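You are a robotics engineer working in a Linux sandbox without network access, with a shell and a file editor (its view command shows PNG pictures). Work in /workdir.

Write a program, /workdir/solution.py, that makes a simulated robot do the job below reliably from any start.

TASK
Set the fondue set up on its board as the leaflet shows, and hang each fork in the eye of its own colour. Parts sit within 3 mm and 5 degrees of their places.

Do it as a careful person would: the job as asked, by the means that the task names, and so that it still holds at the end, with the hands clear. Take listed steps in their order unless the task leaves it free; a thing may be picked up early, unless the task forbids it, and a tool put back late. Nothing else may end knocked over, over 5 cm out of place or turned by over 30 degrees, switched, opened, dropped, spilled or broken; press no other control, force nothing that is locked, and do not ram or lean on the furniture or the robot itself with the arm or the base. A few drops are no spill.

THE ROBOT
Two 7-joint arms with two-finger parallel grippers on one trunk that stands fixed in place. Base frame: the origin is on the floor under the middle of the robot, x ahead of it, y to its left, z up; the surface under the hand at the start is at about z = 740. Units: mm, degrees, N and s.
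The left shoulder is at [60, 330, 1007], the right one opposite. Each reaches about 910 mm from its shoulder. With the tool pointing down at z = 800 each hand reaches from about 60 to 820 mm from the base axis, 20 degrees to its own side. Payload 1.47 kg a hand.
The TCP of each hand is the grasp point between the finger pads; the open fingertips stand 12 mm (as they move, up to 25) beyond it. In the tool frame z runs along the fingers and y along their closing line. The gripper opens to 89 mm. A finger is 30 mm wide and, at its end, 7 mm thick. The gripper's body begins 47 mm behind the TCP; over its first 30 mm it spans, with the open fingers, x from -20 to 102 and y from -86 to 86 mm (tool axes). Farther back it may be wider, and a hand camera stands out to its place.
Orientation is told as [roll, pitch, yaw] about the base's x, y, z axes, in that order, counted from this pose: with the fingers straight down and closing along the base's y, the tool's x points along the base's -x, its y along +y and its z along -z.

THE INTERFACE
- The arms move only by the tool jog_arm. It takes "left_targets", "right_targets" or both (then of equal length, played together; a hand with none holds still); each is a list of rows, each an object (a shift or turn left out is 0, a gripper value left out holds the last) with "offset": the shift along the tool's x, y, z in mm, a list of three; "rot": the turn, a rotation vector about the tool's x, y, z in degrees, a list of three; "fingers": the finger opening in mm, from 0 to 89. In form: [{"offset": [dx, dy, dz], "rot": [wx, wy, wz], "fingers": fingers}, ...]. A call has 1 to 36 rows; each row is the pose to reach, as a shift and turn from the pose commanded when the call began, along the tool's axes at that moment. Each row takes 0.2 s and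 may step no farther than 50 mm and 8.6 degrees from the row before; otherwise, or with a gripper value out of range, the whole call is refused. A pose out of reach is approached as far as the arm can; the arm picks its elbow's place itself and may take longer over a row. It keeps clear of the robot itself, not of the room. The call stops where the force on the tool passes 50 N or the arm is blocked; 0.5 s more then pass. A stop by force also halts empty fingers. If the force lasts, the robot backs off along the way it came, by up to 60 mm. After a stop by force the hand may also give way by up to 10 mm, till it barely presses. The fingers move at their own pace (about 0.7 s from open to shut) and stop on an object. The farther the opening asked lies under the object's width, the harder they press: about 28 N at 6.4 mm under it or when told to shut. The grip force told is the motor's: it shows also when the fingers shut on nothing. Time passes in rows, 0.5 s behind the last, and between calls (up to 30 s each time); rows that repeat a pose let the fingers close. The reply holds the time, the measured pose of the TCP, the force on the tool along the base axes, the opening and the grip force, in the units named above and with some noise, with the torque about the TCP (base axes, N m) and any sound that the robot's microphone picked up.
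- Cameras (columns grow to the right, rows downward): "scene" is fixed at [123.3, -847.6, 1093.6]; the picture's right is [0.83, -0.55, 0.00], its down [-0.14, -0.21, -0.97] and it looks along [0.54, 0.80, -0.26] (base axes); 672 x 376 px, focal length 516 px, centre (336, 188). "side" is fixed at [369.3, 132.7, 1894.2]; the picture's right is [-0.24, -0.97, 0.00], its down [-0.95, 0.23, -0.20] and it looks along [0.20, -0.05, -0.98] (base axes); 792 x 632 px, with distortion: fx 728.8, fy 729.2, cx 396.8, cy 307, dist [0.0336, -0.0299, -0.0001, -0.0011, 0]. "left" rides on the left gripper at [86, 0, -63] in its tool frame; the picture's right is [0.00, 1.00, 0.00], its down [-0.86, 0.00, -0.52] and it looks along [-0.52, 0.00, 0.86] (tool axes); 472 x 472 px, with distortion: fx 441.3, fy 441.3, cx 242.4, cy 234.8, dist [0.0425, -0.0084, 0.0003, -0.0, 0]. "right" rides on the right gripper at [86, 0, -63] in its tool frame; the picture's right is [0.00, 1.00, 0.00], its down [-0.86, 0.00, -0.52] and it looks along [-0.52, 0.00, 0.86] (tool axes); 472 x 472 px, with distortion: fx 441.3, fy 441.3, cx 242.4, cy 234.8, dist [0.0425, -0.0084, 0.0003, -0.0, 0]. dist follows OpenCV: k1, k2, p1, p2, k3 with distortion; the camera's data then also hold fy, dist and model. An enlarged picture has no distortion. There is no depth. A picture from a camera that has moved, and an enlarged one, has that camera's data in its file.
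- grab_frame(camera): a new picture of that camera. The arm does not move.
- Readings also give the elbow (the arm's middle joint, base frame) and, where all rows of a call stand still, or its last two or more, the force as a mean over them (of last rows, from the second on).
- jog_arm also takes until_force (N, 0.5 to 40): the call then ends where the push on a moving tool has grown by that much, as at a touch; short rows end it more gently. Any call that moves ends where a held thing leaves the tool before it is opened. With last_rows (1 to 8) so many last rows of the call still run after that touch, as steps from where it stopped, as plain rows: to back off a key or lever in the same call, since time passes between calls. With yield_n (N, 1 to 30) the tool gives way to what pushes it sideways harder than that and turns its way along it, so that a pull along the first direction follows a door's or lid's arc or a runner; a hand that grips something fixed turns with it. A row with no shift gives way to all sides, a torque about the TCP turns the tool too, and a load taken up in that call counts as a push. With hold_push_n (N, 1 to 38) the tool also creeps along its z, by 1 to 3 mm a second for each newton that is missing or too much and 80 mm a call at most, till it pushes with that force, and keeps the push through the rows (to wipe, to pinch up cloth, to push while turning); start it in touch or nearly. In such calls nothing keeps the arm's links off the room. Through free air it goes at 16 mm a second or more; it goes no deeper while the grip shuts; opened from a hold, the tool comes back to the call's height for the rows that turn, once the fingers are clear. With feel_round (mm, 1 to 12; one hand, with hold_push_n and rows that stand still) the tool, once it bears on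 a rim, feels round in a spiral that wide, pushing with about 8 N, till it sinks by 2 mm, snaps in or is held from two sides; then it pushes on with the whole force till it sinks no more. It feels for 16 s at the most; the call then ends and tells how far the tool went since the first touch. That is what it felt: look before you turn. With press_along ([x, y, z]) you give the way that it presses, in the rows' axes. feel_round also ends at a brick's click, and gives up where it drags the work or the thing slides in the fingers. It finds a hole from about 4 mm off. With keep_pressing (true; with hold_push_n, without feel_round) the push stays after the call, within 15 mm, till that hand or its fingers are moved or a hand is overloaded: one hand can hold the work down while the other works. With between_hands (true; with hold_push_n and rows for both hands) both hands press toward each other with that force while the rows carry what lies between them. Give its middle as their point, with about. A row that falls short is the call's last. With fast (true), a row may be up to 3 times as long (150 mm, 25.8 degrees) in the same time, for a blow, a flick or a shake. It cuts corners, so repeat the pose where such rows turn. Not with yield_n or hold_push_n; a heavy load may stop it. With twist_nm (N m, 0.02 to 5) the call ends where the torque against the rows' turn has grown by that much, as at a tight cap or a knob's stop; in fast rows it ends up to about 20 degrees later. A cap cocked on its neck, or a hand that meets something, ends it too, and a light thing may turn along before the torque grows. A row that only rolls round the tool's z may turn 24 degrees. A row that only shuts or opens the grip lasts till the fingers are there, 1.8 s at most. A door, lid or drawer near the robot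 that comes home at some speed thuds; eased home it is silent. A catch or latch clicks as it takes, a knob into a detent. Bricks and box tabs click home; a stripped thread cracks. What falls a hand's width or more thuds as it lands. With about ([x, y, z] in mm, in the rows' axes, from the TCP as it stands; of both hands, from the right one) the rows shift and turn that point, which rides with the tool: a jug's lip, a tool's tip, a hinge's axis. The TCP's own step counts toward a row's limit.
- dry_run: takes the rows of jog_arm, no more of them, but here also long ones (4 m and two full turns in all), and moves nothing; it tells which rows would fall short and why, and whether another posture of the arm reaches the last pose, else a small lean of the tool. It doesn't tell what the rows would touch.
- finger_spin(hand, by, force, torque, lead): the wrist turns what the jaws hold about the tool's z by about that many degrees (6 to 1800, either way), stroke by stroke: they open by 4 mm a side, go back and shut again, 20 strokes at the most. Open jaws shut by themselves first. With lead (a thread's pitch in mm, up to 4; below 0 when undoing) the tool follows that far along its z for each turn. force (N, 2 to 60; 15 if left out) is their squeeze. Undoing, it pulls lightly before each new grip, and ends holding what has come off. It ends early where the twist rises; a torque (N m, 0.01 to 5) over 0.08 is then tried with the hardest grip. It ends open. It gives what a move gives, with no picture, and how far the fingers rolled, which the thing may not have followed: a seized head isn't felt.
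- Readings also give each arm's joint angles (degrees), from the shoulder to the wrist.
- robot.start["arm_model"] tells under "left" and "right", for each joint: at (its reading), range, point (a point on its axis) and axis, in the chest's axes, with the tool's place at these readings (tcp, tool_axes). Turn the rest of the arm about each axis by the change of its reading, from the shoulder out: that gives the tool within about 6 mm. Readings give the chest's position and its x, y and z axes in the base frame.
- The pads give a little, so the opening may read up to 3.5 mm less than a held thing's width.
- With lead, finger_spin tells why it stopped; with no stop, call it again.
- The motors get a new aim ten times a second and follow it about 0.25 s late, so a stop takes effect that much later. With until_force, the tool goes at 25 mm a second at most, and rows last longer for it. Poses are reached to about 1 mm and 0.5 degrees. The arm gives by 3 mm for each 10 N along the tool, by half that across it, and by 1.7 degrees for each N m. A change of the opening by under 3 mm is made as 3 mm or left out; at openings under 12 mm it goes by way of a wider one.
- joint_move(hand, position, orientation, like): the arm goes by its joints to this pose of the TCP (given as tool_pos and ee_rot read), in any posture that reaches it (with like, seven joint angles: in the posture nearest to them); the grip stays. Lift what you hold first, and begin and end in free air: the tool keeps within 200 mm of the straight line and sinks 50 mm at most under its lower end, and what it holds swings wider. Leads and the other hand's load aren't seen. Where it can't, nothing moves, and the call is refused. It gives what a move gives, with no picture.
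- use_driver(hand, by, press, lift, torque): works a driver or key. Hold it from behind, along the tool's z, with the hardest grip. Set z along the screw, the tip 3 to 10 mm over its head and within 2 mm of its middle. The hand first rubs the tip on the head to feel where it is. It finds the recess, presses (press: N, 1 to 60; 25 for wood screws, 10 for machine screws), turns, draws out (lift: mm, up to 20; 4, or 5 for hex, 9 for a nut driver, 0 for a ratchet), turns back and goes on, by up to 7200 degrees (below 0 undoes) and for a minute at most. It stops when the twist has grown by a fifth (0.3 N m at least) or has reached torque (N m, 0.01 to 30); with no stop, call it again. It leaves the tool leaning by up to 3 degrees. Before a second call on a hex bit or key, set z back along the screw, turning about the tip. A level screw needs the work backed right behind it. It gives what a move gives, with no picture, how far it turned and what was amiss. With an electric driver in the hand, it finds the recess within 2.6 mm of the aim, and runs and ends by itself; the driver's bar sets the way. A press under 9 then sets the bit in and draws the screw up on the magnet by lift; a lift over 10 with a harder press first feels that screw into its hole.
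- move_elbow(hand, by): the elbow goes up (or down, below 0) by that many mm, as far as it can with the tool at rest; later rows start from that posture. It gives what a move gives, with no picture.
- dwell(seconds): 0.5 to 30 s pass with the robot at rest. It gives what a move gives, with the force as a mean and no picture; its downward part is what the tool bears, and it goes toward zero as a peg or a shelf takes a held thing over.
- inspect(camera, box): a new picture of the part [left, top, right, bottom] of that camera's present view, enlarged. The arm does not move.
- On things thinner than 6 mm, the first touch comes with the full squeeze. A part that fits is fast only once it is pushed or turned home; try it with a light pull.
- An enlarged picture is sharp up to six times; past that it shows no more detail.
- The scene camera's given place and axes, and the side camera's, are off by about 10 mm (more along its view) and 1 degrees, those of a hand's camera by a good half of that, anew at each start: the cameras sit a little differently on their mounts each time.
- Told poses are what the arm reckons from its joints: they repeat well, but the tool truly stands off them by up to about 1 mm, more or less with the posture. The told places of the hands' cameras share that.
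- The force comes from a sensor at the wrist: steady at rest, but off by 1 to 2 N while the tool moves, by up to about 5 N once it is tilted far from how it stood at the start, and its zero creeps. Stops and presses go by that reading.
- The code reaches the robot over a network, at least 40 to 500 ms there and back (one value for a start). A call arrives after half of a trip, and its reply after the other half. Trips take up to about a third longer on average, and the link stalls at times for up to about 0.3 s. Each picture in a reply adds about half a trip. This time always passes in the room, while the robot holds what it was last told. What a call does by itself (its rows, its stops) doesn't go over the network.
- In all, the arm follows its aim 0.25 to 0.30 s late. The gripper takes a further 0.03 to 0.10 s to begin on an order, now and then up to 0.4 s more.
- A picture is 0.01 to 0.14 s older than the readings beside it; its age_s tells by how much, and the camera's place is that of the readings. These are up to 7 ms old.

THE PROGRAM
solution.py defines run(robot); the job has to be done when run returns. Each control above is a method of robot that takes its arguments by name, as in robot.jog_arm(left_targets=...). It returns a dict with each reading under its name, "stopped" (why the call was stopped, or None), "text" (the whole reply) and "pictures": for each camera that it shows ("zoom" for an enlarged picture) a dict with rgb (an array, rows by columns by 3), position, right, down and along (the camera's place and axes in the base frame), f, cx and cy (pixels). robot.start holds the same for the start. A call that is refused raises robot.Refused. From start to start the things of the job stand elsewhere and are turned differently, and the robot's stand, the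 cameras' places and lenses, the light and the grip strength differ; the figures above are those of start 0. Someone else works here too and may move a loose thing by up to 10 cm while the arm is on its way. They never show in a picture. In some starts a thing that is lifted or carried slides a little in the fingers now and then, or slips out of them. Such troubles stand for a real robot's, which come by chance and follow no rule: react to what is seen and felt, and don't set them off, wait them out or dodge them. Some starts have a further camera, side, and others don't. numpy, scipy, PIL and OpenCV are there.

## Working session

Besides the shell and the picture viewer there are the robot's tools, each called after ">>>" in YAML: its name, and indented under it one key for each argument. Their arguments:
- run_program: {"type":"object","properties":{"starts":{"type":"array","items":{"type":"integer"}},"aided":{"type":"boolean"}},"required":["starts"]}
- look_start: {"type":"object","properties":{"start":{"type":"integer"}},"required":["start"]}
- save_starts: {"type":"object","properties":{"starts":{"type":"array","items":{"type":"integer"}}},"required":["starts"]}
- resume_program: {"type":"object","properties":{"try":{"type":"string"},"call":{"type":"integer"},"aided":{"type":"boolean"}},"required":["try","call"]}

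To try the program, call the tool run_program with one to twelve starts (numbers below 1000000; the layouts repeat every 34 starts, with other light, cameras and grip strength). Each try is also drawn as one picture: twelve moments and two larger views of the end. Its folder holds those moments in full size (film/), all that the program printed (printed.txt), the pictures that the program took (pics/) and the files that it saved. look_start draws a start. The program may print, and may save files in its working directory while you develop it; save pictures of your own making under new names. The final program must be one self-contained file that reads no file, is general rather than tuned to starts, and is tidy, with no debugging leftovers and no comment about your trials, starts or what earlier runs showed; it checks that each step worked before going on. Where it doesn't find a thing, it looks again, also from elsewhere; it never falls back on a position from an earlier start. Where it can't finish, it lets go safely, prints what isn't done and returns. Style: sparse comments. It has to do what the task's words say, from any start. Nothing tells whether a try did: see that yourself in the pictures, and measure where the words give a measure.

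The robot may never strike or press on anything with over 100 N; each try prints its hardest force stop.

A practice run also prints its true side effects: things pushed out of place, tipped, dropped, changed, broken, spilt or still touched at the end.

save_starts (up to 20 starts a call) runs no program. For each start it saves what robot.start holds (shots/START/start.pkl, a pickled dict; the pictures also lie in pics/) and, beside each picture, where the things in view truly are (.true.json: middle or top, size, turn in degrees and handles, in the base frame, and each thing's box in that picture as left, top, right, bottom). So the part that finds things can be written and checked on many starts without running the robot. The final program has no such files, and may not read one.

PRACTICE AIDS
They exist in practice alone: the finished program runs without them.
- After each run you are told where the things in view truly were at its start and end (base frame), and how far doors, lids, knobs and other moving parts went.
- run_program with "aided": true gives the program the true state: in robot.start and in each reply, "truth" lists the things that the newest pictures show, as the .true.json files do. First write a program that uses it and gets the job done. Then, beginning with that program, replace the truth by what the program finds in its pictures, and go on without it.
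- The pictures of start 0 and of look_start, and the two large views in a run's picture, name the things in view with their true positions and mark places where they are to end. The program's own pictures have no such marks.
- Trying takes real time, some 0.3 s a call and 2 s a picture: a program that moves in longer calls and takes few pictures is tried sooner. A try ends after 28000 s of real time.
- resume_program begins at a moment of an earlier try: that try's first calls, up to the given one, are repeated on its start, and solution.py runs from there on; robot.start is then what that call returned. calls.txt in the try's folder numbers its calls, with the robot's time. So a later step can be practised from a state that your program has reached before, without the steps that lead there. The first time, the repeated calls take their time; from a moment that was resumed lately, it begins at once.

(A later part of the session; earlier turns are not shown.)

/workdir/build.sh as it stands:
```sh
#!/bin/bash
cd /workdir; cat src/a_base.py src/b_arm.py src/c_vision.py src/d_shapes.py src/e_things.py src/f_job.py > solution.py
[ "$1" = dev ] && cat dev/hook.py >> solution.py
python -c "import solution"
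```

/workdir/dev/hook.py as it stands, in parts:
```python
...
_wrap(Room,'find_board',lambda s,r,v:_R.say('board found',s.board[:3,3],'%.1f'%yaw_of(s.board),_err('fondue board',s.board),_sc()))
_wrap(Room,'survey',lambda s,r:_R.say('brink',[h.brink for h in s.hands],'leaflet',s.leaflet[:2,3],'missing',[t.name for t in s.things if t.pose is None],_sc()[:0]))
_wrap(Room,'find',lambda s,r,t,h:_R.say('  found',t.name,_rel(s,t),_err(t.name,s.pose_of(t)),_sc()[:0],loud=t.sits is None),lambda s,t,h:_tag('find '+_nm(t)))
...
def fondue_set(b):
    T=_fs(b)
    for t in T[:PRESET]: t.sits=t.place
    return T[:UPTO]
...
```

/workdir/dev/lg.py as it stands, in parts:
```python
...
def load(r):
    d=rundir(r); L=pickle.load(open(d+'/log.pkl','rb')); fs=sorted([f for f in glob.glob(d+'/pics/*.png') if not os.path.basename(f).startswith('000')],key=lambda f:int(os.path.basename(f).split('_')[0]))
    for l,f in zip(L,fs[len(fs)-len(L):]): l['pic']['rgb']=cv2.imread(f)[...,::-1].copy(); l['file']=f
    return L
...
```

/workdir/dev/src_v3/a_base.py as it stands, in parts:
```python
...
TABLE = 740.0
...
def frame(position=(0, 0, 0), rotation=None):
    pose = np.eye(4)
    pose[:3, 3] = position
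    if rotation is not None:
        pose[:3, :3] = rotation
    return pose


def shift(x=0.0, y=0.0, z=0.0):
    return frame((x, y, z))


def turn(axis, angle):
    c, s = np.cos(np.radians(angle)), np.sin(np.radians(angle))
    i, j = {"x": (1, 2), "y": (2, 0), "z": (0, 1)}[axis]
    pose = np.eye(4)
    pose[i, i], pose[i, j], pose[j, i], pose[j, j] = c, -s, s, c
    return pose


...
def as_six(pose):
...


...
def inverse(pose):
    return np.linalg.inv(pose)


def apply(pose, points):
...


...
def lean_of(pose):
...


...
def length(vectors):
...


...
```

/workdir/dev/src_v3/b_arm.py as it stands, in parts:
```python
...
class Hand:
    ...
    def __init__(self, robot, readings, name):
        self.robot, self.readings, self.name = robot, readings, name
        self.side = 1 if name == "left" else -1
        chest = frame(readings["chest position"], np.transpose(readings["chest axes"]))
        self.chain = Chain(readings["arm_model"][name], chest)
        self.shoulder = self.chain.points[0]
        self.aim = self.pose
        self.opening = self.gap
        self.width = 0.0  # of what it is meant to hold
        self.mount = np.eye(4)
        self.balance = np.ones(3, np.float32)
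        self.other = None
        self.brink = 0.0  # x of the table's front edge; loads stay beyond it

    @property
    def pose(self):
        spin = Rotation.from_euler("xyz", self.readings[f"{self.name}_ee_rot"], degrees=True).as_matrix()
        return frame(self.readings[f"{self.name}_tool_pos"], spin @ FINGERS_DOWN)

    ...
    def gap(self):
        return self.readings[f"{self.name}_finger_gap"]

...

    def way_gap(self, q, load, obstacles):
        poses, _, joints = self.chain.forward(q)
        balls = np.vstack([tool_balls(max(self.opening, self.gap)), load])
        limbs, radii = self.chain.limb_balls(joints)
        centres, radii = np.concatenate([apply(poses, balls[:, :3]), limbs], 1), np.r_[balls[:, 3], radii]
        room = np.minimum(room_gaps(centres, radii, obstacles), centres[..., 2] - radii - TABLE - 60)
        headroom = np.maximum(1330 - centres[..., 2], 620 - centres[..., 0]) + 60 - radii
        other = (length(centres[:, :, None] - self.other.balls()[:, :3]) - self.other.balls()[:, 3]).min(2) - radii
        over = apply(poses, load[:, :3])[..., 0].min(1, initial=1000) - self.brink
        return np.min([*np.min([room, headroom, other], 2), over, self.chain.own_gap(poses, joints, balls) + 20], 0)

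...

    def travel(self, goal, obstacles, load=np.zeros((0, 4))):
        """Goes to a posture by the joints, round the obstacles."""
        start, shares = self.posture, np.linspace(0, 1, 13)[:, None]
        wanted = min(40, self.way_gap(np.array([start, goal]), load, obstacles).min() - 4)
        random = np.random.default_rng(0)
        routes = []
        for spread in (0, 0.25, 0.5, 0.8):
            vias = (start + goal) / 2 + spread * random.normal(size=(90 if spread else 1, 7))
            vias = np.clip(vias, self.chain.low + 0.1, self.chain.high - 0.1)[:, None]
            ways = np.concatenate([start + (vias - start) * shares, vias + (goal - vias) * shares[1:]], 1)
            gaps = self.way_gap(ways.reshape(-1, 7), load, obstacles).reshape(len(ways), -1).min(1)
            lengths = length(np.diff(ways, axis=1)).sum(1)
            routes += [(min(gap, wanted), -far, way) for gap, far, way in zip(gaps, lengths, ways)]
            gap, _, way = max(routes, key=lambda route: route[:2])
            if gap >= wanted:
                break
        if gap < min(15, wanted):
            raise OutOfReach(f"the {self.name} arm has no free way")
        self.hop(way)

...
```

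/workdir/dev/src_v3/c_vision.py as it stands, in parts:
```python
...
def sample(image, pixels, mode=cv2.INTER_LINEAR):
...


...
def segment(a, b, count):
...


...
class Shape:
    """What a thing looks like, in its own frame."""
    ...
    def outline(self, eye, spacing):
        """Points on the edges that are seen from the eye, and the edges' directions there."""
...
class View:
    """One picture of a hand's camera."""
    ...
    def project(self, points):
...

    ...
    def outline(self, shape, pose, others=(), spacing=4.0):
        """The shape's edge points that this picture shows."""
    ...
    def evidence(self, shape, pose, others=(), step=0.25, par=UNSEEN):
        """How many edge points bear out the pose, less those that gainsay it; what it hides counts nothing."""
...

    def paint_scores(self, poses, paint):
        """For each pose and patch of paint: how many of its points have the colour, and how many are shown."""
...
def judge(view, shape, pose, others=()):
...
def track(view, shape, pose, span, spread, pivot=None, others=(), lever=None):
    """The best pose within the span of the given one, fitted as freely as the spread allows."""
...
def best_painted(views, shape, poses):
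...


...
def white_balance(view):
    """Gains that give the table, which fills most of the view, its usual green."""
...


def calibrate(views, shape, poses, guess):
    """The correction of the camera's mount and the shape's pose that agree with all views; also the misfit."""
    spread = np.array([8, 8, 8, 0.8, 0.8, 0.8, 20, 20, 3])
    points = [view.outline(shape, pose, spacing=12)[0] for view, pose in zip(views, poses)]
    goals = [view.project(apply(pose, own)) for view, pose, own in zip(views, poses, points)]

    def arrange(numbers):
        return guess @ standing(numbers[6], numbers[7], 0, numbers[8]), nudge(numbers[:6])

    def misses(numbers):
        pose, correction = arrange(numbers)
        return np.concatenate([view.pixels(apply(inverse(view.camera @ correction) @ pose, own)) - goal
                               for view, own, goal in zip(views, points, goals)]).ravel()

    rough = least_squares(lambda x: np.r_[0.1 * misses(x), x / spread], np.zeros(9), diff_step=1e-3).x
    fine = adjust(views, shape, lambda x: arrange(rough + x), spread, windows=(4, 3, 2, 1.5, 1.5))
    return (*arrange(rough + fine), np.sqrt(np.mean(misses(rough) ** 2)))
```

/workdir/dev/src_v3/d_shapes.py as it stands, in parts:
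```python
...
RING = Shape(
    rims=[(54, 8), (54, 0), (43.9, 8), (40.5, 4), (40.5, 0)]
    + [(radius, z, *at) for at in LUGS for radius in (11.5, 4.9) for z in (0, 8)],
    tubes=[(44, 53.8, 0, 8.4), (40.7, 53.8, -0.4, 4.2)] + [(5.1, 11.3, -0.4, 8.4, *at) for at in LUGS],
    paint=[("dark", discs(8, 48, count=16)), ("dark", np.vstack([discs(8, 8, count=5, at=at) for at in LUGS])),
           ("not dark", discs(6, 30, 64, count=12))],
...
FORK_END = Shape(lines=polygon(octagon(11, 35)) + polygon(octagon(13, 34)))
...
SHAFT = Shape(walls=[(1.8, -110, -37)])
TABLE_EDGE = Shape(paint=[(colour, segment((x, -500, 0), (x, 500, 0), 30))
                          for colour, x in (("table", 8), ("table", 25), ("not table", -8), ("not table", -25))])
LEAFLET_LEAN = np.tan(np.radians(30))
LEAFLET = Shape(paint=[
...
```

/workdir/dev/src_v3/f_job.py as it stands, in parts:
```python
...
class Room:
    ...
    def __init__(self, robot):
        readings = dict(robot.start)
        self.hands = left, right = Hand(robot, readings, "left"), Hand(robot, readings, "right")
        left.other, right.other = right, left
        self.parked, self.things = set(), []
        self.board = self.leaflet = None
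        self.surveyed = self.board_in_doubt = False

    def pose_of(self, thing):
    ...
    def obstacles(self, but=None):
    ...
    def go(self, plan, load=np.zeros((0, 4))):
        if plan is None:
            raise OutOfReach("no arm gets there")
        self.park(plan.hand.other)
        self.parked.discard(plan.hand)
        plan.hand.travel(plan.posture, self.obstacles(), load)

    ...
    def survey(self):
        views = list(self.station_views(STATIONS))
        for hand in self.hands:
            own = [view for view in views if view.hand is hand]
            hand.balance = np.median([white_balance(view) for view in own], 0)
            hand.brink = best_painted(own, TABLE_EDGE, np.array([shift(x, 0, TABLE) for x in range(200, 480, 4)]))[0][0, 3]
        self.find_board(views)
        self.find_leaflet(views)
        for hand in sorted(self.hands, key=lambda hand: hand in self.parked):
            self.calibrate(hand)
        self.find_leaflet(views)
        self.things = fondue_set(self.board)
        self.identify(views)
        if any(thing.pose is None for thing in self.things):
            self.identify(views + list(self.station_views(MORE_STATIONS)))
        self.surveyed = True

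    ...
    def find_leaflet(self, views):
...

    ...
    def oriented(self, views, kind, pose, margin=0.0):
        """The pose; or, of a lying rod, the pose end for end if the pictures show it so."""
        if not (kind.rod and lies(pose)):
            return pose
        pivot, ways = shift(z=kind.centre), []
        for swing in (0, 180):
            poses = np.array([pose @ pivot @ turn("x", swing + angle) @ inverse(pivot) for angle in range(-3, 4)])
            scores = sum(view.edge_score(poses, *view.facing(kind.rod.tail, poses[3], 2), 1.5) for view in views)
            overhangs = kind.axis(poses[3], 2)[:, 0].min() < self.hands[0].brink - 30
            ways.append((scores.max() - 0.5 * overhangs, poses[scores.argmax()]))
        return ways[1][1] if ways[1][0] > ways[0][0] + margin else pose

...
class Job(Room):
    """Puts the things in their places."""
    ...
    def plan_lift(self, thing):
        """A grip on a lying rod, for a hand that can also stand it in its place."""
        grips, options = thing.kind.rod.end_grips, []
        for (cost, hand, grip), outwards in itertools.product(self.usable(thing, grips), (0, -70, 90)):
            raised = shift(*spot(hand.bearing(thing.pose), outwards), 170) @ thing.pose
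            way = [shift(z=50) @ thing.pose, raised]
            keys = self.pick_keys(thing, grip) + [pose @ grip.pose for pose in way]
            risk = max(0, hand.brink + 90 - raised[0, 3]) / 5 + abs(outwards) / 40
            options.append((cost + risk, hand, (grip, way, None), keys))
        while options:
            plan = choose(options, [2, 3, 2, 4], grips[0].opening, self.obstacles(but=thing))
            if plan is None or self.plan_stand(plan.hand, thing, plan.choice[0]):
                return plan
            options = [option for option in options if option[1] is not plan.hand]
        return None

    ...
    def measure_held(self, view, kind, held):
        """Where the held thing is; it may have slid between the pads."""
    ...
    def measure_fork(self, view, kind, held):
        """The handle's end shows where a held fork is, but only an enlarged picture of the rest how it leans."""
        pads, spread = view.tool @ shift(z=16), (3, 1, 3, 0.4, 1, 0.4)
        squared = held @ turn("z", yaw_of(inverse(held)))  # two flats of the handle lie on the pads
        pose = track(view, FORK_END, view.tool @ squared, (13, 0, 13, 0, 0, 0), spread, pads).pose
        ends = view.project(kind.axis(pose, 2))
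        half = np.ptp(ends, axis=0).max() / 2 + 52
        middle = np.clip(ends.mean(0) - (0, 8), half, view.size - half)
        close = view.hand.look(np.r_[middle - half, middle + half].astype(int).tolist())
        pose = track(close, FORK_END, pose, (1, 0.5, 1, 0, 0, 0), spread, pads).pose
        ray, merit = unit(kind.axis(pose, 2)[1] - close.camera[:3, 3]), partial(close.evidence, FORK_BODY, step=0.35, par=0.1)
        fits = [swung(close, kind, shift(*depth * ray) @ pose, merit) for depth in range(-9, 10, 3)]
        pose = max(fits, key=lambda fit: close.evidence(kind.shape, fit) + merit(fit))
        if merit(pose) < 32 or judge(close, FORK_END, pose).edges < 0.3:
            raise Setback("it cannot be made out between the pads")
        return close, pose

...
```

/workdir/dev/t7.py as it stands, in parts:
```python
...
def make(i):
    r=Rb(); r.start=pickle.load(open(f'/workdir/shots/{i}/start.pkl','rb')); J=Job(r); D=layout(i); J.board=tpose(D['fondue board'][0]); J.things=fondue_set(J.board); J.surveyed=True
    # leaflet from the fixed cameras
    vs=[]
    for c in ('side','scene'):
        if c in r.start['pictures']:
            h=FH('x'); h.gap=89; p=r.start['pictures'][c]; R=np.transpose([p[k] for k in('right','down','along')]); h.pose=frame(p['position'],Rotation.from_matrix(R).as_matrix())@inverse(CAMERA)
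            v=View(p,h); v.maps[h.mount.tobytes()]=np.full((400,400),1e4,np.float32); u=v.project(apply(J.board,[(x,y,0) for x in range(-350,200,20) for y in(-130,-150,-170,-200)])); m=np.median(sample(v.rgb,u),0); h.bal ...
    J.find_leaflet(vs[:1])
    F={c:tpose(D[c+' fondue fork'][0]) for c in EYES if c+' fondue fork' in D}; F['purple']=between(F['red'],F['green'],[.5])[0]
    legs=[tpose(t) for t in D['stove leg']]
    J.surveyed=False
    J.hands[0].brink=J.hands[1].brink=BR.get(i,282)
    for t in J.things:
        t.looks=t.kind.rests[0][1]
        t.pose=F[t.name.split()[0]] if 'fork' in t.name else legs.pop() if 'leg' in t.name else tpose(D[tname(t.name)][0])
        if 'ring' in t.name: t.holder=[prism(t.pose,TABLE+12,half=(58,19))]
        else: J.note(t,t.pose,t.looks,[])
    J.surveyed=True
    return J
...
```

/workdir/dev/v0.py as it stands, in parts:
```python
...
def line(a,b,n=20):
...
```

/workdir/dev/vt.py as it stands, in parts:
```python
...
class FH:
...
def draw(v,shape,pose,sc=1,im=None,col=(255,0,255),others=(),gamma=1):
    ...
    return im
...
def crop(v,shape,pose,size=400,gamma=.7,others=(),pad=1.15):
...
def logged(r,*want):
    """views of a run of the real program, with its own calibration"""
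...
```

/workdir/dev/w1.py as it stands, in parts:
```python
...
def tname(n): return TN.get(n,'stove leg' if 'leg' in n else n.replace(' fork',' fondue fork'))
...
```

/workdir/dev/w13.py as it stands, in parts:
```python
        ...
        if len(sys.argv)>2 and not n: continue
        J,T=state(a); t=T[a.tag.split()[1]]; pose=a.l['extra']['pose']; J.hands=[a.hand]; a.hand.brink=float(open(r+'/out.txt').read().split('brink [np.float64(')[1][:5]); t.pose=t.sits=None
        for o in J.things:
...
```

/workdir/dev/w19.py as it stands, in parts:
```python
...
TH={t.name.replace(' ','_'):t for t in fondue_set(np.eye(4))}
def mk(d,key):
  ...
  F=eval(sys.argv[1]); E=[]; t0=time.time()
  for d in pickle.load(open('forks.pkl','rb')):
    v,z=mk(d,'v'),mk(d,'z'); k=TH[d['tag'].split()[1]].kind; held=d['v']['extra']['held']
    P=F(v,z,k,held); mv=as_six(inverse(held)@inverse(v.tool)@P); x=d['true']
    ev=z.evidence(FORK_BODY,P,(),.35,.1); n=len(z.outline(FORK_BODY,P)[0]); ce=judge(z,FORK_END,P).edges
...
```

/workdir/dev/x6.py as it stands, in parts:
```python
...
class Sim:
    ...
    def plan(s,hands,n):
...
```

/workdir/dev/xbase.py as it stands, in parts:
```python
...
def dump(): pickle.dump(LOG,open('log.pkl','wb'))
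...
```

View /workdir/dev/m.png

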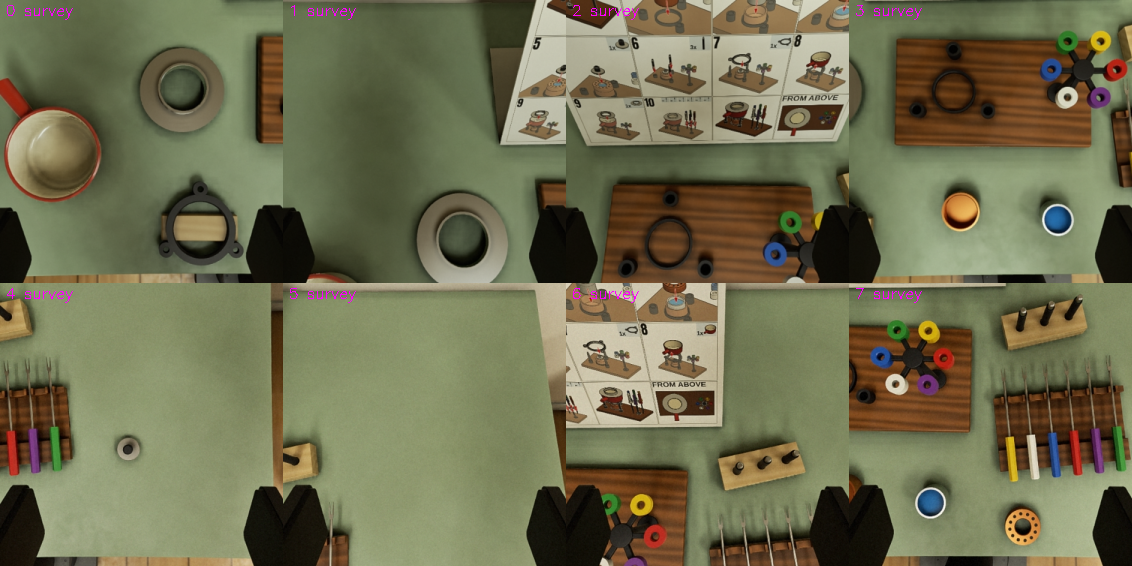

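```bash
cd /workdir && python - <<'E'
p='src/f_job.py'; s=open(p).read()
old='''            own = [view for view in views if view.hand is hand]
            hand.balance = np.median([white_balance(view) for view in own], 0)
            hand.brink = best_painted(own, TABLE_EDGE, np.array([shift(x, 0, TABLE) for x in range(200, 480, 4)]))[0][0, 3]
'''
new='''            hand.balance = np.median([white_balance(view) for view in views if view.hand is hand], 0)
'''
assert old in s; s=s.replace(old,new)
old='''        self.find_leaflet(views)
        self.things = fondue_set(self.board)
'''
new='''        self.find_leaflet(views)
        self.brink = table_edge(views)
        self.things = fondue_set(self.board)
'''
assert old in s; s=s.replace(old,new)
s=s.replace('self.hands[0].brink','self.brink').replace('hand.brink + 90','self.brink + 90')
s=s.replace("plan.hand.travel(plan.posture, self.obstacles(), load)","plan.hand.travel(plan.posture, self.obstacles(), load, self.brink)")
s=s.replace("        self.board = self.leaflet = None\n","        self.board = self.leaflet = None\n        self.brink = 0.0  # x of the table's front edge\n")
s=s.replace("(13, 0, 13, 0, 0, 0), spread, pads).pose\n        ends","(13, 1.5, 13, 0, 0, 0), spread, pads).pose\n        ends")
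open(p,'w').write(s)
p='src/b_arm.py'; s=open(p).read()
s=s.replace("        self.brink = 0.0  # x of the table's front edge; loads stay beyond it\n","")
s=s.replace("def way_gap(self, q, load, obstacles):","def way_gap(self, q, load, obstacles, brink):").replace("- self.brink","- brink")
s=s.replace('''    def travel(self, goal, obstacles, load=np.zeros((0, 4))):
        """Goes to a posture by the joints, round the obstacles."""''','''    def travel(self, goal, obstacles, load=np.zeros((0, 4)), brink=0.0):
        """Goes to a posture by the joints, round the obstacles; the load stays beyond the brink."""''')
s=s.replace("goal]), load, obstacles).min()","goal]), load, obstacles, brink).min()").replace("7), load, obstacles).reshape","7), load, obstacles, brink).reshape")
open(p,'w').write(s)
p='src/d_shapes.py'; s=open(p).read()
a=s.index('TABLE_EDGE ='); b=s.index('LEAFLET_LEAN =')
open(p,'w').write(s[:a]+s[b:])
p='src/c_vision.py'; s=open(p).read()
s=s.replace('''def calibrate(views''','''def table_edge(views):
    """The x of the nearest line that lies mostly on the table."""
    lines = np.array([shift(x, 0, TABLE) for x in range(200, 480, 4)])
    paint = [("table", segment((0, -500, 0), (0, 500, 0), 50))]
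    hits, counts = np.sum([view.paint_scores(lines, paint) for view in views], 0)[:, 0]
    return lines[np.argmax(hits > 0.5 * counts + 0.05), 0, 3]


def calibrate(views''')
open(p,'w').write(s)
p='dev/hook.py'; s=open(p).read()
s=s.replace("[h.brink for h in s.hands]","'[np.float64(%.1f)'%s.brink"); open(p,'w').write(s)
import re
for f in ('w13','t7'):
    p='dev/%s.py'%f; s=open(p).read(); s=s.replace('a.hand.brink=','J.brink=').replace('J.hands[0].brink=J.hands[1].brink=','J.brink='); open(p,'w').write(s)
E
grep -n brink src/*.py | cut -c1-150; cd dev; cat > y4.py <<'E'
from vt import *
import glob
out=[]
for r in sorted(glob.glob('/workdir/runs/01[678]*')+glob.glob('/workdir/runs/023*')):
    if not os.path.exists(r+'/log.pkl'): continue
    V=logged(r,'survey')[:8]; out.append('%s:%d'%(r[-2:],table_edge(V)))
print(out)
E
OMP_NUM_THREADS=1 python y4.py; cat w1.py | head -20; grep -l forks.pkl *.py
```

```text
src/b_arm.py:252:    def way_gap(self, q, load, obstacles, brink):
src/b_arm.py:260:        over = apply(poses, load[:, :3])[..., 0].min(1, initial=1000) - brink
src/b_arm.py:269:    def travel(self, goal, obstacles, load=np.zeros((0, 4)), brink=0.0):
src/b_arm.py:270:        """Goes to a posture by the joints, round the obstacles; the load stays beyond the brink."""
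src/b_arm.py:272:        wanted = min(40, self.way_gap(np.array([start, goal]), load, obstacles, brink).min() - 4)
src/b_arm.py:279:            gaps = self.way_gap(ways.reshape(-1, 7), load, obstacles, brink).reshape(len(ways), -1).min(1)
src/f_job.py:29:        self.brink = 0.0  # x of the table's front edge
src/f_job.py:67:        plan.hand.travel(plan.posture, self.obstacles(), load, self.brink)
src/f_job.py:116:        self.brink = table_edge(views)
src/f_job.py:202:            overhangs = kind.axis(poses[3], 2)[:, 0].min() < self.brink - 30
src/f_job.py:314:        if (middle[0] < self.brink - 25 or room_gaps(axis + (0, 0, 5), 0, [board]).min() <= 0
src/f_job.py:365:def carry_way(start, goal, radius, obstacles, brink):
src/f_job.py:370:        via[0] = max(via[0] - back, brink + 100)
src/f_job.py:404:        via, height = carry_way(shift(z=-hang) @ start, goal, sweep, obstacles, self.brink)
src/f_job.py:431:            risk = max(0, self.brink + 90 - raised[0, 3]) / 5 + abs(outwards) / 40
src/f_job.py:459:            if free > (40 if lean else 25) and x > self.brink + 100:
['52:384', '53:380', '54:332', '55:284', '56:384', '57:332', '58:332', '59:280', '60:380', '61:384', '58:332', '62:332', '63:332', '64:284', '65:384', '66:284', '67:380', '68:384', '69:284', '70:380', '71:384', '72:284']
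# survey test on logs of the real program
from vt import *
import glob
TN={'snuffer':'burner snuffer','pot':'fondue pot'}
def tname(n): return TN.get(n,'stove leg' if 'leg' in n else n.replace(' fork',' fondue fork'))
def job(V,brink=None):
    J=Job.__new__(Job); J.surveyed=False; J.parked=set(); J.hands=list({v.hand.name:v.hand for v in V}.values()); return J
if __name__=='__main__':
  for r in sorted(glob.glob(sys.argv[1])):
    if not os.path.exists(r+'/log.pkl'): continue
    V=logged(r,'survey')[:8]; e=logged(r,'look')[0].l['extra']; J=job(V); J.board=e['board']; J.leaflet=e['leaflet']; J.things=fondue_set(J.board)
    J.hands[0].brink=best_painted(V[:4], TABLE_EDGE, np.array([shift(x, 0, TABLE) for x in range(200, 480, 4)]))[0][0, 3]
    t0=time.time(); J.identify(V); out=[]
    for t in J.things:
        T=[T for v in V for T in tr(v,tname(t.name))]
        if t.pose is None: out.append(t.name+' MISSING'); continue
        if T:
            U=min(T,key=lambda U:offset(U,t.pose)); a=wrap(apart(t.pose,U)[1],t.kind.shape.period) if t.kind.shape.reach else 0
            out.append('%s %.2f'%(t.name.split()[-1 if 'fork' not in t.name else 0],agreement(V,t.looks,t.pose))+(' D%.1f'%offset(U,t.pose) if offset(U,t.pose)>3 else '')+(' A%.0f'%a if abs(a)>3 else ''))
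    print(r[-11:],'%.0fs'%(time.time()-t0),' '.join(out),flush=True)
w18.py
w19.py
x7.py
```

```bash
cd /workdir/dev && cat > y5.py <<'E'
# collect held views of everything but forks, and of forks
from w1 import *
D=[];F=[]
for r in sorted(glob.glob('/workdir/runs/01[4-8]*')+glob.glob('/workdir/runs/02[13-9]*')+glob.glob('/workdir/runs/0[3-9]*')):
    if not os.path.exists(r+'/log.pkl'): continue
    L=load(r)
    if not L or 'mounts' not in L[-1]['extra']: continue
    for i,l in enumerate(L):
        if l['tag'].split()[0] in('sight','hover') and 'held' in l['extra']:
            m,b=l['extra']['mounts'][l['hand']]; n=tname(l['tag'].split()[1].replace('_',' ')); T=[x for x in l['truth'] or [] if x['name']==n]
            d=dict(r=r[-11:],tag=l['tag'],mount=m,balance=b,true=max(T,key=lambda x:x['centre'][2]) if T else None,v=dict(l,truth=None))
            if 'ring' in n or 'pot' in n: D.append(d)
            elif 'fork' in n and 'dist' in l['pic'] and i+1<len(L) and 'dist' not in L[i+1]['pic'] and r[-11:-8]>='021': F.append(dict(d,z=dict(L[i+1],truth=None)))
pickle.dump(D,open('held.pkl','wb')); pickle.dump(F,open('forks2.pkl','wb')); print(len(D),len(F))
E
OMP_NUM_THREADS=1 python y5.py; cat > y6.py <<'E'
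from w19 import *
def OLD(view,kind,held): return Job.measure_held(None,view,kind,held)
def NEW(view,kind,held):
    shape, pads = kind.shape.bare, view.tool @ shift(z=16)
    span, spread = (0, 0, 2, 4, 0, 6), np.array([0.5, 1, 1, 2.5, 1.2, 3])
    seat=lambda p:track(view, shape, p, span, spread, pads, lever=50).pose
    slide=lambda p:track(view, shape, p, (13, 0, 13, 0, 14, 0), np.maximum(spread, (3, 0, 3, 0, 3, 0)), pads, lever=50).pose
    firm=seat(view.tool@held); C=[slide(firm),seat(slide(view.tool@held))]; C.append(slide(C[-1]))
    slid=max(C,key=lambda p:view.evidence(shape,p))
    doubt = 0.07 * len(view.outline(shape, firm)[0])
    return slid if view.evidence(shape, slid) > view.evidence(shape, firm) + doubt else firm
def err(k,P,x):
    if not x: return np.zeros(4)
    C=[apply(P@turn('z',a),[(0,9.7,4)])[0] for a in (0,120,240)] if k.shape is RING else [apply(P,[(30,0,34.5)])[0]]
    return np.r_[min((x['centre']-c for c in C),key=length),x['tilt']-lean_of(P)]
if __name__=='__main__':
  FF=[eval(a) for a in sys.argv[1:]]; E={}; ims=[]
  for d in pickle.load(open('held.pkl','rb')):
    if not d['tag'].startswith('sight'): continue
    v=mk(d,'v'); k=TH[d['tag'].split()[1]].kind; held=d['v']['extra']['held']; R=[]
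    for F in FF:
        P=F(v,k,held); R.append((P,err(k,P,d['true']),judge(v,k.shape,P).edges)); E.setdefault((d['tag'],F.__name__),[]).append(R[-1][1])
    if any(length(e[:3])>3 or abs(e[3])>2.5 or s<.4 for _,e,s in R):
        print(d['r'],d['v']['call'],d['tag'],'true tilt',d['true']['tilt'],*['\n     %s err %s e%.2f'%(as_six(inverse(v.tool@shift(z=16))@P@inverse(held)@shift(z=16)).round(1),e.round(1),s) for P,e,s in R],flush=True)
  for k,e in E.items(): print(k,len(e),np.sqrt(np.mean(np.square(e),0)))
E
OMP_NUM_THREADS=1 python y6.py OLD NEW
```

```text
113 86
014_start47 277 sight pot true tilt 3 
     [-1.7  0.   3.   0.   3.3  1.5] err [ 0.3  2.7 -0.4 -0.6] e0.68 
     [-3.4  0.1  2.8  0.3  3.8 -0.1] err [ 0.2  3.6 -0.3 -0.8] e0.70
014_start48 246 sight pot true tilt 3 
     [-3.9  0.2  2.7 -4.7 -0.5  4.3] err [0.6 1.  3.7 0.8] e0.59 
     [-3.9  0.2  2.7 -4.7 -0.5  4.3] err [0.6 1.  3.7 0.8] e0.59
016_start53 313 sight stove_ring true tilt 4 
     [-2.1 -0.4  5.1  2.6 -0.8 -6.3] err [-0.1 -0.7  0.1  3. ] e0.52 
     [-2.1 -0.4  5.1  2.6 -0.8 -6.3] err [-0.1 -0.7  0.1  3. ] e0.52
017_start56 232 sight pot true tilt 2 
     [-3.1 -0.4  7.3  1.9 -5.5 -6. ] err [-2.7 -0.1 11.2 -2.7] e0.56 
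     [-13.   -0.1   9.2  -0.   -2.7   0.1] err [-4.3  3.2 15.9 -0.8] e0.58
017_start59 232 sight pot true tilt 1 
     [ 0.   0.6  2.   0.5  0.3 -4.4] err [ 1.5  0.8  2.5 -0.1] e0.63 
     [-5.4  0.8  3.4  0.2  2.1 -0.5] err [ 1.9 -1.8  4.9 -1. ] e0.70
017_start60 265 sight pot true tilt 3 
     [ 0.  -0.1  0.4 -3.4  0.7  4. ] err [ 1.2 -0.   3.8  0.5] e0.61 
     [ 0.  -0.1  0.4 -3.4  0.7  4. ] err [ 1.2 -0.   3.8  0.5] e0.61
021_start58 273 sight pot true tilt 3 
     [-0.  -0.  -1.5  3.5  0.3 -2.1] err [-0.3  0.4 -3.2  0.1] e0.69 
     [-0.  -0.  -1.5  3.5  0.3 -2.1] err [-0.3  0.4 -3.2  0.1] e0.69
023_start68 258 sight stove_ring true tilt 0 
     [ 0.3 -0.1  0.7  4.2  0.8 -4.7] err [ 0.9 -1.  -2.3 -3.3] e0.46 
     [ 0.3 -0.1  0.7  4.2  0.8 -4.7] err [ 0.9 -1.  -2.3 -3.3] e0.46
023_start70 237 sight pot true tilt 3 
     [-3.  -0.6  6.2 -4.8  0.5  5.8] err [-0.2  1.9  7.   1. ] e0.57 
     [-3.  -0.6  6.2 -4.8  0.5  5.8] err [-0.2  1.9  7.   1. ] e0.57
023_start72 209 sight stove_ring true tilt 10 
     [-7.3  0.1  2.5 -1.4 11.1  3.8] err [ 1.9 -0.1 -1.2 -1. ] e0.18 
     [-7.3  0.1  2.5 -1.4 11.1  3.8] err [ 1.9 -0.1 -1.2 -1. ] e0.18
('sight stove_ring', 'OLD') 27 [0.76 0.64 1.09 1.19]
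('sight stove_ring', 'NEW') 27 [0.76 0.64 1.09 1.19]
('sight pot', 'OLD') 29 [0.82 1.05 2.96 0.75]
('sight pot', 'NEW') 29 [1.05 1.33 3.72 0.61]
```

```bash
cd /workdir/dev && sed -i "s/pickle.load(open('forks.pkl','rb'))/pickle.load(open(sys.argv[2],'rb'))/; s/    P=F(v,z,k,held); mv=/    try: P=F(v,z,k,held)\n    except Setback as e: print(d['r'],d['v']['call'],d['tag'],e); continue\n    mv=/" w19.py && (OMP_NUM_THREADS=1 python w19.py REAL forks.pkl > o1.txt 2>&1 &) ; OMP_NUM_THREADS=1 python w19.py REAL forks2.pkl; sleep 45; cat o1.txt
```

```text
021_start58 328 hover green_fork err [ 0.75 -0.57  2.37] tilt 0.0/0.1 moved [-0.2 -0.  -0.9  0.1 -0.1  0.2] ev 102.1 n 148 cap 0.61
021_start58 465 sight blue_fork err [0.22 0.55 1.62] tilt 1.0/0.8 moved [ 0.   0.  -0.1  0.3 -0.9 29.7] ev 85.5 n 133 cap 0.63
023_start70 397 hover red_fork err [ 1.16 -0.64  4.43] tilt 1.0/0.8 moved [-1.  -0.  -5.6 -0.  -0.7  0. ] ev 87.7 n 164 cap 0.74
023_start72 306 sight green_fork err [ 2.03  1.64 -0.31] tilt 1.0/0.3 moved [ 1.6  0.9  1.  -0.3  0.1  0. ] ev 91.1 n 149 cap 0.67
023_start72 361 sight yellow_fork err [ 1.43  2.26 -1.01] tilt 0.0/0.3 moved [ 1.8  1.   2.1 -0.   0.   0.1] ev 79.5 n 143 cap 0.61
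023_start72 432 hover yellow_fork err [ 1.35  2.64 -1.91] tilt 0.0/0.2 moved [ 0.1 -0.   0.2  0.   0.1  0. ] ev 78.0 n 149 cap 0.64
023_start72 484 sight red_fork err [ 0.61  2.24 -0.24] tilt 4.0/4.5 moved [-0.9  1.   1.3  0.1  4.3  0.1] ev 40.7 n 63 cap 0.54
72 rms [0.9  1.06 0.95 0.33] mean [ 0.74  0.45  0.31 -0.09] 90s
[[ 40.72  63.     0.49]
 [ 46.7   86.86   0.54]
 [ 65.61 134.     0.61]
 [ 87.29 146.5    0.65]]
45 494 hover yellow_fork err [ 0.28 -0.87  0.94] tilt 0.0/0.3 moved [-0.1 -0.2 -3.  -0.3 -0.   0.5] ev 87.7 n 159 cap 0.64
45 602 sight purple_fork it cannot be made out between the pads
45 605 hover purple_fork no truth ev 38.6 n 96 cap 0.49 [ 1.1 -0.6 -7.4  0.3 -2.7 -0.2]
45 611 hover purple_fork it cannot be made out between the pads
45 617 hover purple_fork it cannot be made out between the pads
45 623 hover purple_fork it cannot be made out between the pads
47 352 sight yellow_fork err [  3.16   0.76 -12.06] tilt 0.0/1.2 moved [ 3.8 -1.1 11.6  0.1  1.4  0. ] ev 32.8 n 154 cap 0.35
49 374 sight white_fork err [ 1.35 -2.71 -0.25] tilt 0.0/0.2 moved [ 1.  -0.8  1.2 -0.4 -0.1 -0.2] ev 84.2 n 154 cap 0.60
52 560 sight red_fork err [0.58 0.16 3.55] tilt 0.0/0.2 moved [-0.1 -0.  -2.8  0.1 -0.   0. ] ev 56.8 n 76 cap 0.49
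52 563 hover red_fork err [-0.05  0.83  3.97] tilt 0.0/0.2 moved [-0.1 -0.  -2.2  0.1 -0.1  0. ] ev 49.9 n 79 cap 0.44
```

```bash
cd /workdir/dev && sleep 100; cat o1.txt | tail -8; cat > y7.py <<'E'
from w19 import *
ims=[]
for d in pickle.load(open('forks.pkl','rb')):
    if (d['r'][-2:],d['v']['call'])!=('47',352): continue
    v,close=mk(d,'v'),mk(d,'z'); k=TH[d['tag'].split()[1]].kind; held=d['v']['extra']['held']
    pads,spread=v.tool@shift(z=16),(3,1,3,.4,1,.4)
    for sy in (0,1.5):
        s=track(v,FORK_END,v.tool@held,(13,sy,13,0,0,0),spread,pads); pose=s.pose; print('first',as_six(inverse(v.tool@held)@pose),s.edges); ims.append(crop(v,FORK_END,pose,300,pad=1.6))
        s=track(close,FORK_END,pose,(1,.5,1,0,0,0),spread,pads); pose=s.pose; print('second',as_six(inverse(v.tool@held)@pose),s.edges); ims.append(crop(close,FORK_END,pose,300,pad=1.6))
cv2.imwrite('m.png',np.hstack(ims))
E
OMP_NUM_THREADS=1 python y7.py
```

```text
49 374 sight white_fork err [ 1.35 -2.71 -0.25] tilt 0.0/0.2 moved [ 1.  -0.8  1.2 -0.4 -0.1 -0.2] ev 84.2 n 154 cap 0.60
52 560 sight red_fork err [0.58 0.16 3.55] tilt 0.0/0.2 moved [-0.1 -0.  -2.8  0.1 -0.   0. ] ev 56.8 n 76 cap 0.49
52 563 hover red_fork err [-0.05  0.83  3.97] tilt 0.0/0.2 moved [-0.1 -0.  -2.2  0.1 -0.1  0. ] ev 49.9 n 79 cap 0.44
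56 635 hover white_fork it cannot be made out between the pads
62 313 hover yellow_fork err [0.71 0.05 0.46] tilt 1.0/0.8 moved [ 0.9  0.1  4.1 -0.   0.8 -0.2] ev 98.0 n 153 cap 0.60
62 367 sight red_fork err [ 0.5   0.39 -0.02] tilt 3.0/3.5 moved [-1.9 -0.2 -0.9  0.   3.3 -0.1] ev 77.7 n 152 cap 0.57
66 412 hover red_fork err [0.79 1.01 1.6 ] tilt 8.0/8.0 moved [ 4.8  0.2  0.9  0.4 -8.1 -0.3] ev 61.4 n 120 cap 0.52
66 583 sight red_fork err [ 0.42 -1.3   0.71] tilt 2.0/2.0 moved [ 2.  -0.3  3.1  0.1  1.9 -0.2] ev 72.7 n 135 cap 0.62
first [ 0.38 -0.18 -0.3   0.01  0.02  0.  ] 0.8131661620342543
second [ 0.42 -0.18  0.26  0.02  0.14 -0.01] 0.6672236957631057
first [ 1.73 -0.76  4.21 -0.   -0.01  0.  ] 0.8338509890066966
second [ 1.64 -0.89  4.04 -0.02 -0.   -0.02] 0.5396958064065996
```

View /workdir/dev/m.png

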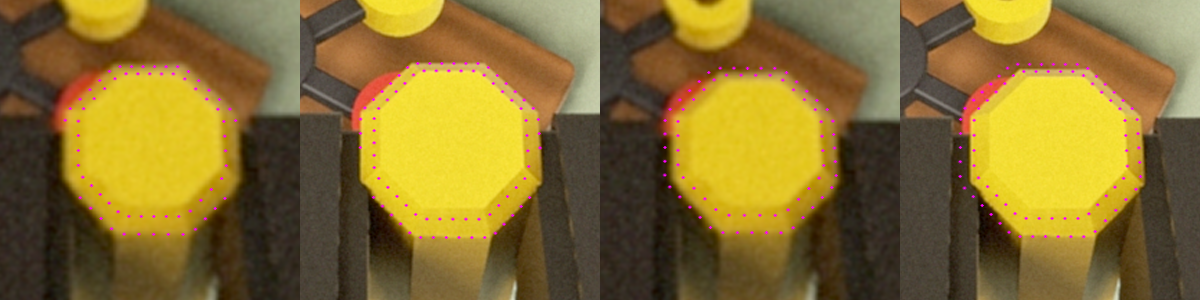

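```bash
cd /workdir/dev && cat > y8.py <<'E'
from w1 import *
D=[]
for r in sorted(glob.glob('/workdir/runs/01[4-8]*')+glob.glob('/workdir/runs/023*')):
    if not os.path.exists(r+'/log.pkl'): continue
    L=load(r)
    if not L or 'mounts' not in L[-1]['extra'] or r.endswith('50'): continue
    for n,(m,b) in L[-1]['extra']['mounts'].items():
        S=[dict(l,extra=None) for l in L if l['hand']==n and l['tag'] in('board','survey')]
        D.append(dict(r=r[-11:],hand=n,mount=m,balance=b,S=S))
pickle.dump(D,open('cal.pkl','wb')); print(len(D))
E
OMP_NUM_THREADS=1 python y8.py; cat > y9.py <<'E'
from w1 import *
def mkv(d,l,h=None):
    if h is None: h=FH(l['hand']); h.mount=d['mount']; h.balance=d['balance']
    r=l['read']; h.gap=r[h.name+'_finger_gap']; h.pose=frame(r[h.name+'_tool_pos']); v=View(l['pic'],h); v.l=l; return v
if __name__=='__main__':
  D=pickle.load(open('cal.pkl','rb'))
  # mean picture on the plane z=12.4 of the tool, through each calibration
  xs,ys=np.arange(30,-32,-.125),np.arange(-72,72,.125); G=np.stack([*np.meshgrid(xs,ys,indexing='ij'),np.full((len(xs),len(ys)),12.4)],-1); acc=[]
  for d in D:
    v=mkv(d,d['S'][1]); im=sample(v.rgb,v.project(apply(v.tool,G.reshape(-1,3))).reshape(*G.shape[:2],2),cv2.INTER_CUBIC); acc.append(im)
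  print(set(l['read'][l['hand']+'_finger_gap'] for d in D for l in d['S']))
  ims=[np.median(acc,0),acc[3]]; out=[]
  for im in ims:
    im=(np.clip(im,0,1)[...,::-1]**.5*255).astype(np.uint8).copy()
    for y in range(-70,71,10): c=int((y+72)*8); cv2.line(im,(c,0),(c,12),(0,0,255)); cv2.putText(im,str(y),(c,24),0,.4,(0,0,255))
    for x in range(-30,31,10): c=int((30-x)*8); cv2.line(im,(560,c),(590,c),(0,0,255)); cv2.putText(im,str(x),(592,c),0,.4,(0,0,255))
    out.append(im)
  cv2.imwrite('m.png',np.vstack(out))
E
OMP_NUM_THREADS=1 python y9.py
```

```text
58
{88.8, 89.0, 88.9, 88.7}
```

View /workdir/dev/m.png

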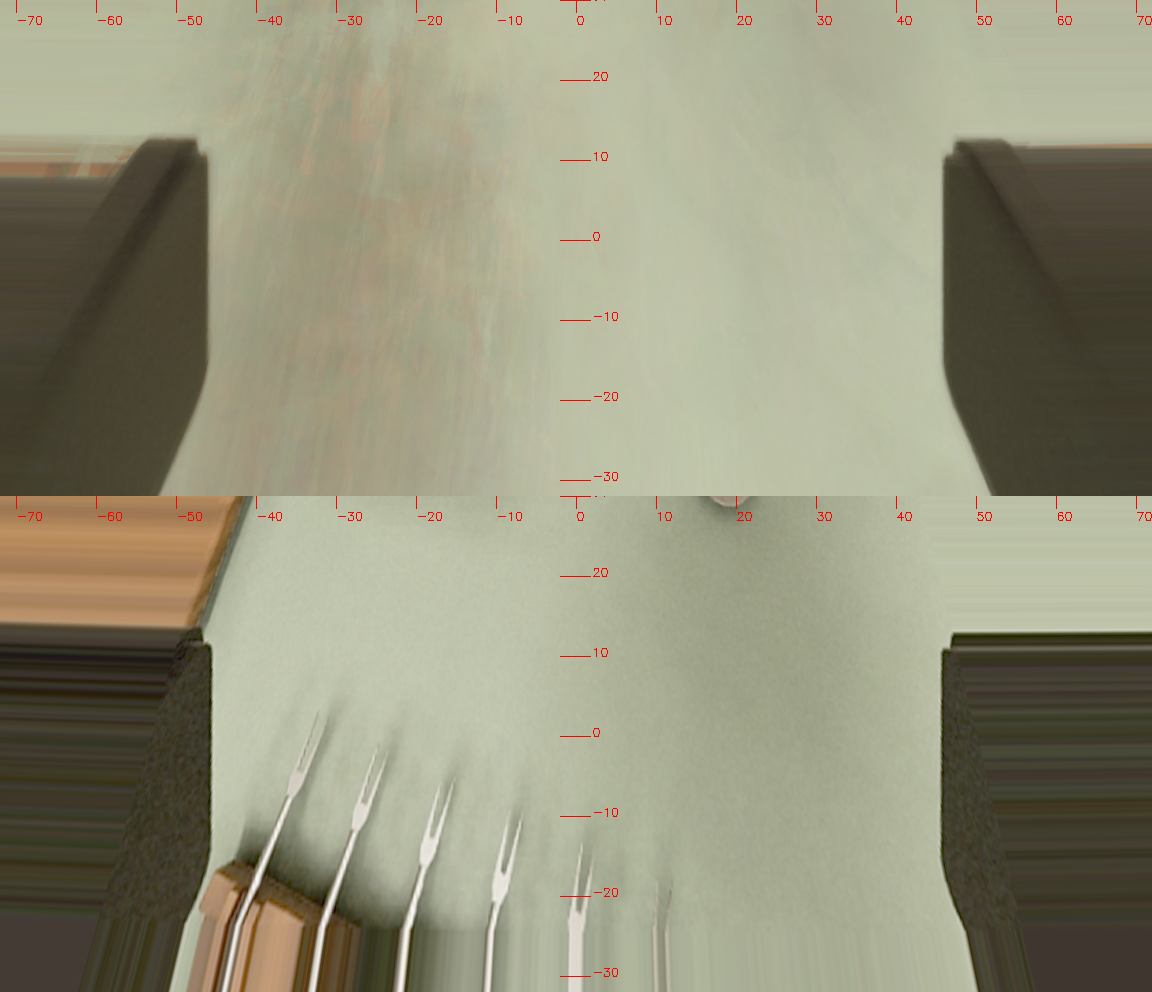

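```bash
cd /workdir/dev && cat > y10.py <<'E'
from y9 import *
import copy
def tips(y=44.5,z=9.9,top=12.6,x2=-12.6):
    return Shape(lines=[l for s in (1,-1) for l in (((-10,s*y,z),(12.5,s*y,z)),((top,s*48,12.4),(top,s*52.5,12.4)),((x2,s*y,z-2),(x2-.9,s*y,z-12)))])
def seen(v,S):
    v=copy.copy(v); v.gap,v.maps=400,{}
    s=track(v,S,v.tool,(9,9,13,0,0,0),(4,4,4,0,0,0)); return s.edges,(inverse(v.tool)@s.pose)[:3,3],s.share,v,s.pose
if __name__=='__main__':
  D=pickle.load(open('cal.pkl','rb')); S=tips(); A=[]; ims=[]
  for d in D[::2]:
    R=[seen(mkv(d,l),S) for l in d['S'][:4]]; P=np.array([r[1] for r in R]); A.append(np.median(P,0))
    print(d['r'],d['hand'][0],'f%.0f'%R[0][3].focus,np.median(P,0),'sd',P.std(0),np.array([r[0] for r in R]),'%.2f'%R[0][2])
    if len(ims)<3: ims.append(draw(R[1][3],S,R[1][4],3,gamma=.6)[3*310:])
  print(np.mean(A,0),np.std(A,0)); cv2.imwrite('m.png',np.vstack(ims))
E
OMP_NUM_THREADS=1 python y10.py
```

```text
014_start44 l f441 [-0.64  0.54 -0.12] sd [4.05 2.55 3.72] [0.96 0.91 0.92 0.92] 0.29
014_start45 l f441 [-1.72 -0.17 -0.43] sd [0.18 0.01 0.01] [0.75 0.89 0.89 0.89] 0.93
014_start46 l f441 [0.22 0.02 0.41] sd [0.66 0.02 0.01] [0.7  0.84 0.81 0.84] 1.00
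014_start47 l f441 [-0.43  0.26 -0.73] sd [0.02 0.   0.02] [0.72 0.81 0.78 0.88] 1.00
014_start48 l f441 [-1.63 -0.3   0.41] sd [0.15 0.01 0.  ] [0.82 0.96 0.95 0.95] 0.62
014_start49 l f441 [-1.83 -0.2  -0.43] sd [0.58 0.02 0.02] [0.77 0.89 0.89 0.89] 0.79
014_start51 l f441 [-0.68  0.22  0.14] sd [0.74 0.02 0.06] [0.8  0.82 0.79 0.77] 1.00
016_start52 l f441 [-0.83 -0.56 -0.75] sd [0.41 0.03 0.01] [0.66 0.88 0.87 0.89] 0.98
016_start53 l f441 [-1.81 -0.49  0.18] sd [0.82 0.02 0.02] [0.72 0.82 0.83 0.89] 0.84
016_start54 l f441 [-0.61 -0.23 -0.04] sd [0.39 0.01 0.02] [0.73 0.93 0.85 0.89] 0.65
016_start55 l f441 [0.18 0.19 0.15] sd [0.47 0.01 0.02] [0.86 0.91 0.84 0.94] 1.00
017_start56 l f441 [-2.01  0.65  2.05] sd [4.83 2.2  3.23] [0.56 0.68 0.72 0.82] 0.98
017_start57 l f441 [ 0.14 -0.28  0.24] sd [0.58 0.02 0.01] [0.78 0.86 0.86 0.86] 0.66
017_start58 l f441 [-0.78 -0.22 -0.05] sd [0.17 0.01 0.03] [0.75 0.89 0.92 0.91] 0.94
017_start59 l f441 [-1.43  0.33 -0.69] sd [0.19 0.02 0.01] [0.81 0.81 0.81 0.85] 1.00
017_start60 l f441 [-0.79 -0.07 -0.39] sd [0.37 0.02 0.01] [0.74 0.82 0.86 0.93] 1.00
017_start61 l f441 [-0.15  0.1  -0.06] sd [0.59 0.03 0.01] [0.65 0.8  0.83 0.9 ] 1.00
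018_start58 l f441 [-1.   -0.49  0.04] sd [0.14 0.01 0.02] [0.75 0.9  0.92 0.91] 0.94
018_start62 l f441 [-1.64 -0.3   0.42] sd [1.27 0.02 0.02] [0.77 0.76 0.76 0.79] 0.84
018_start63 l f441 [-1.02  0.42 -0.83] sd [0.49 0.02 0.02] [0.77 0.82 0.78 0.85] 0.75
018_start64 l f441 [-1.31 -0.4  -0.42] sd [1.91 1.04 1.57] [0.72 0.72 0.65 0.79] 0.95
018_start65 l f441 [-0.18 -1.22 -0.02] sd [0.03 0.02 0.01] [0.73 0.79 0.77 0.79] 1.00
018_start66 l f441 [-1.37 -0.3   0.13] sd [0.06 0.01 0.02] [0.71 0.77 0.77 0.75] 0.93
023_start67 l f441 [-0.22  0.13 -0.24] sd [0.16 0.03 0.01] [0.75 0.91 0.92 0.92] 1.00
023_start68 l f441 [-0.38 -0.66 -1.2 ] sd [3.14 1.68 3.19] [0.71 0.81 0.8  0.87] 0.66
023_start69 l f441 [-0.67  0.02  0.29] sd [0.01 0.   0.02] [0.86 0.84 0.82 0.86] 0.93
023_start70 l f441 [-0.07 -0.4   0.29] sd [1.27 0.02 0.01] [0.76 0.83 0.71 0.8 ] 0.84
023_start71 l f441 [-0.56 -0.13 -0.83] sd [0.23 0.03 0.03] [0.73 0.89 0.93 0.92] 1.00
023_start72 l f441 [-0.86 -0.46  1.62] sd [0.42 0.03 0.01] [0.86 0.77 0.75 0.87] 0.93
[-0.83 -0.14 -0.03] [0.64 0.39 0.66]
```

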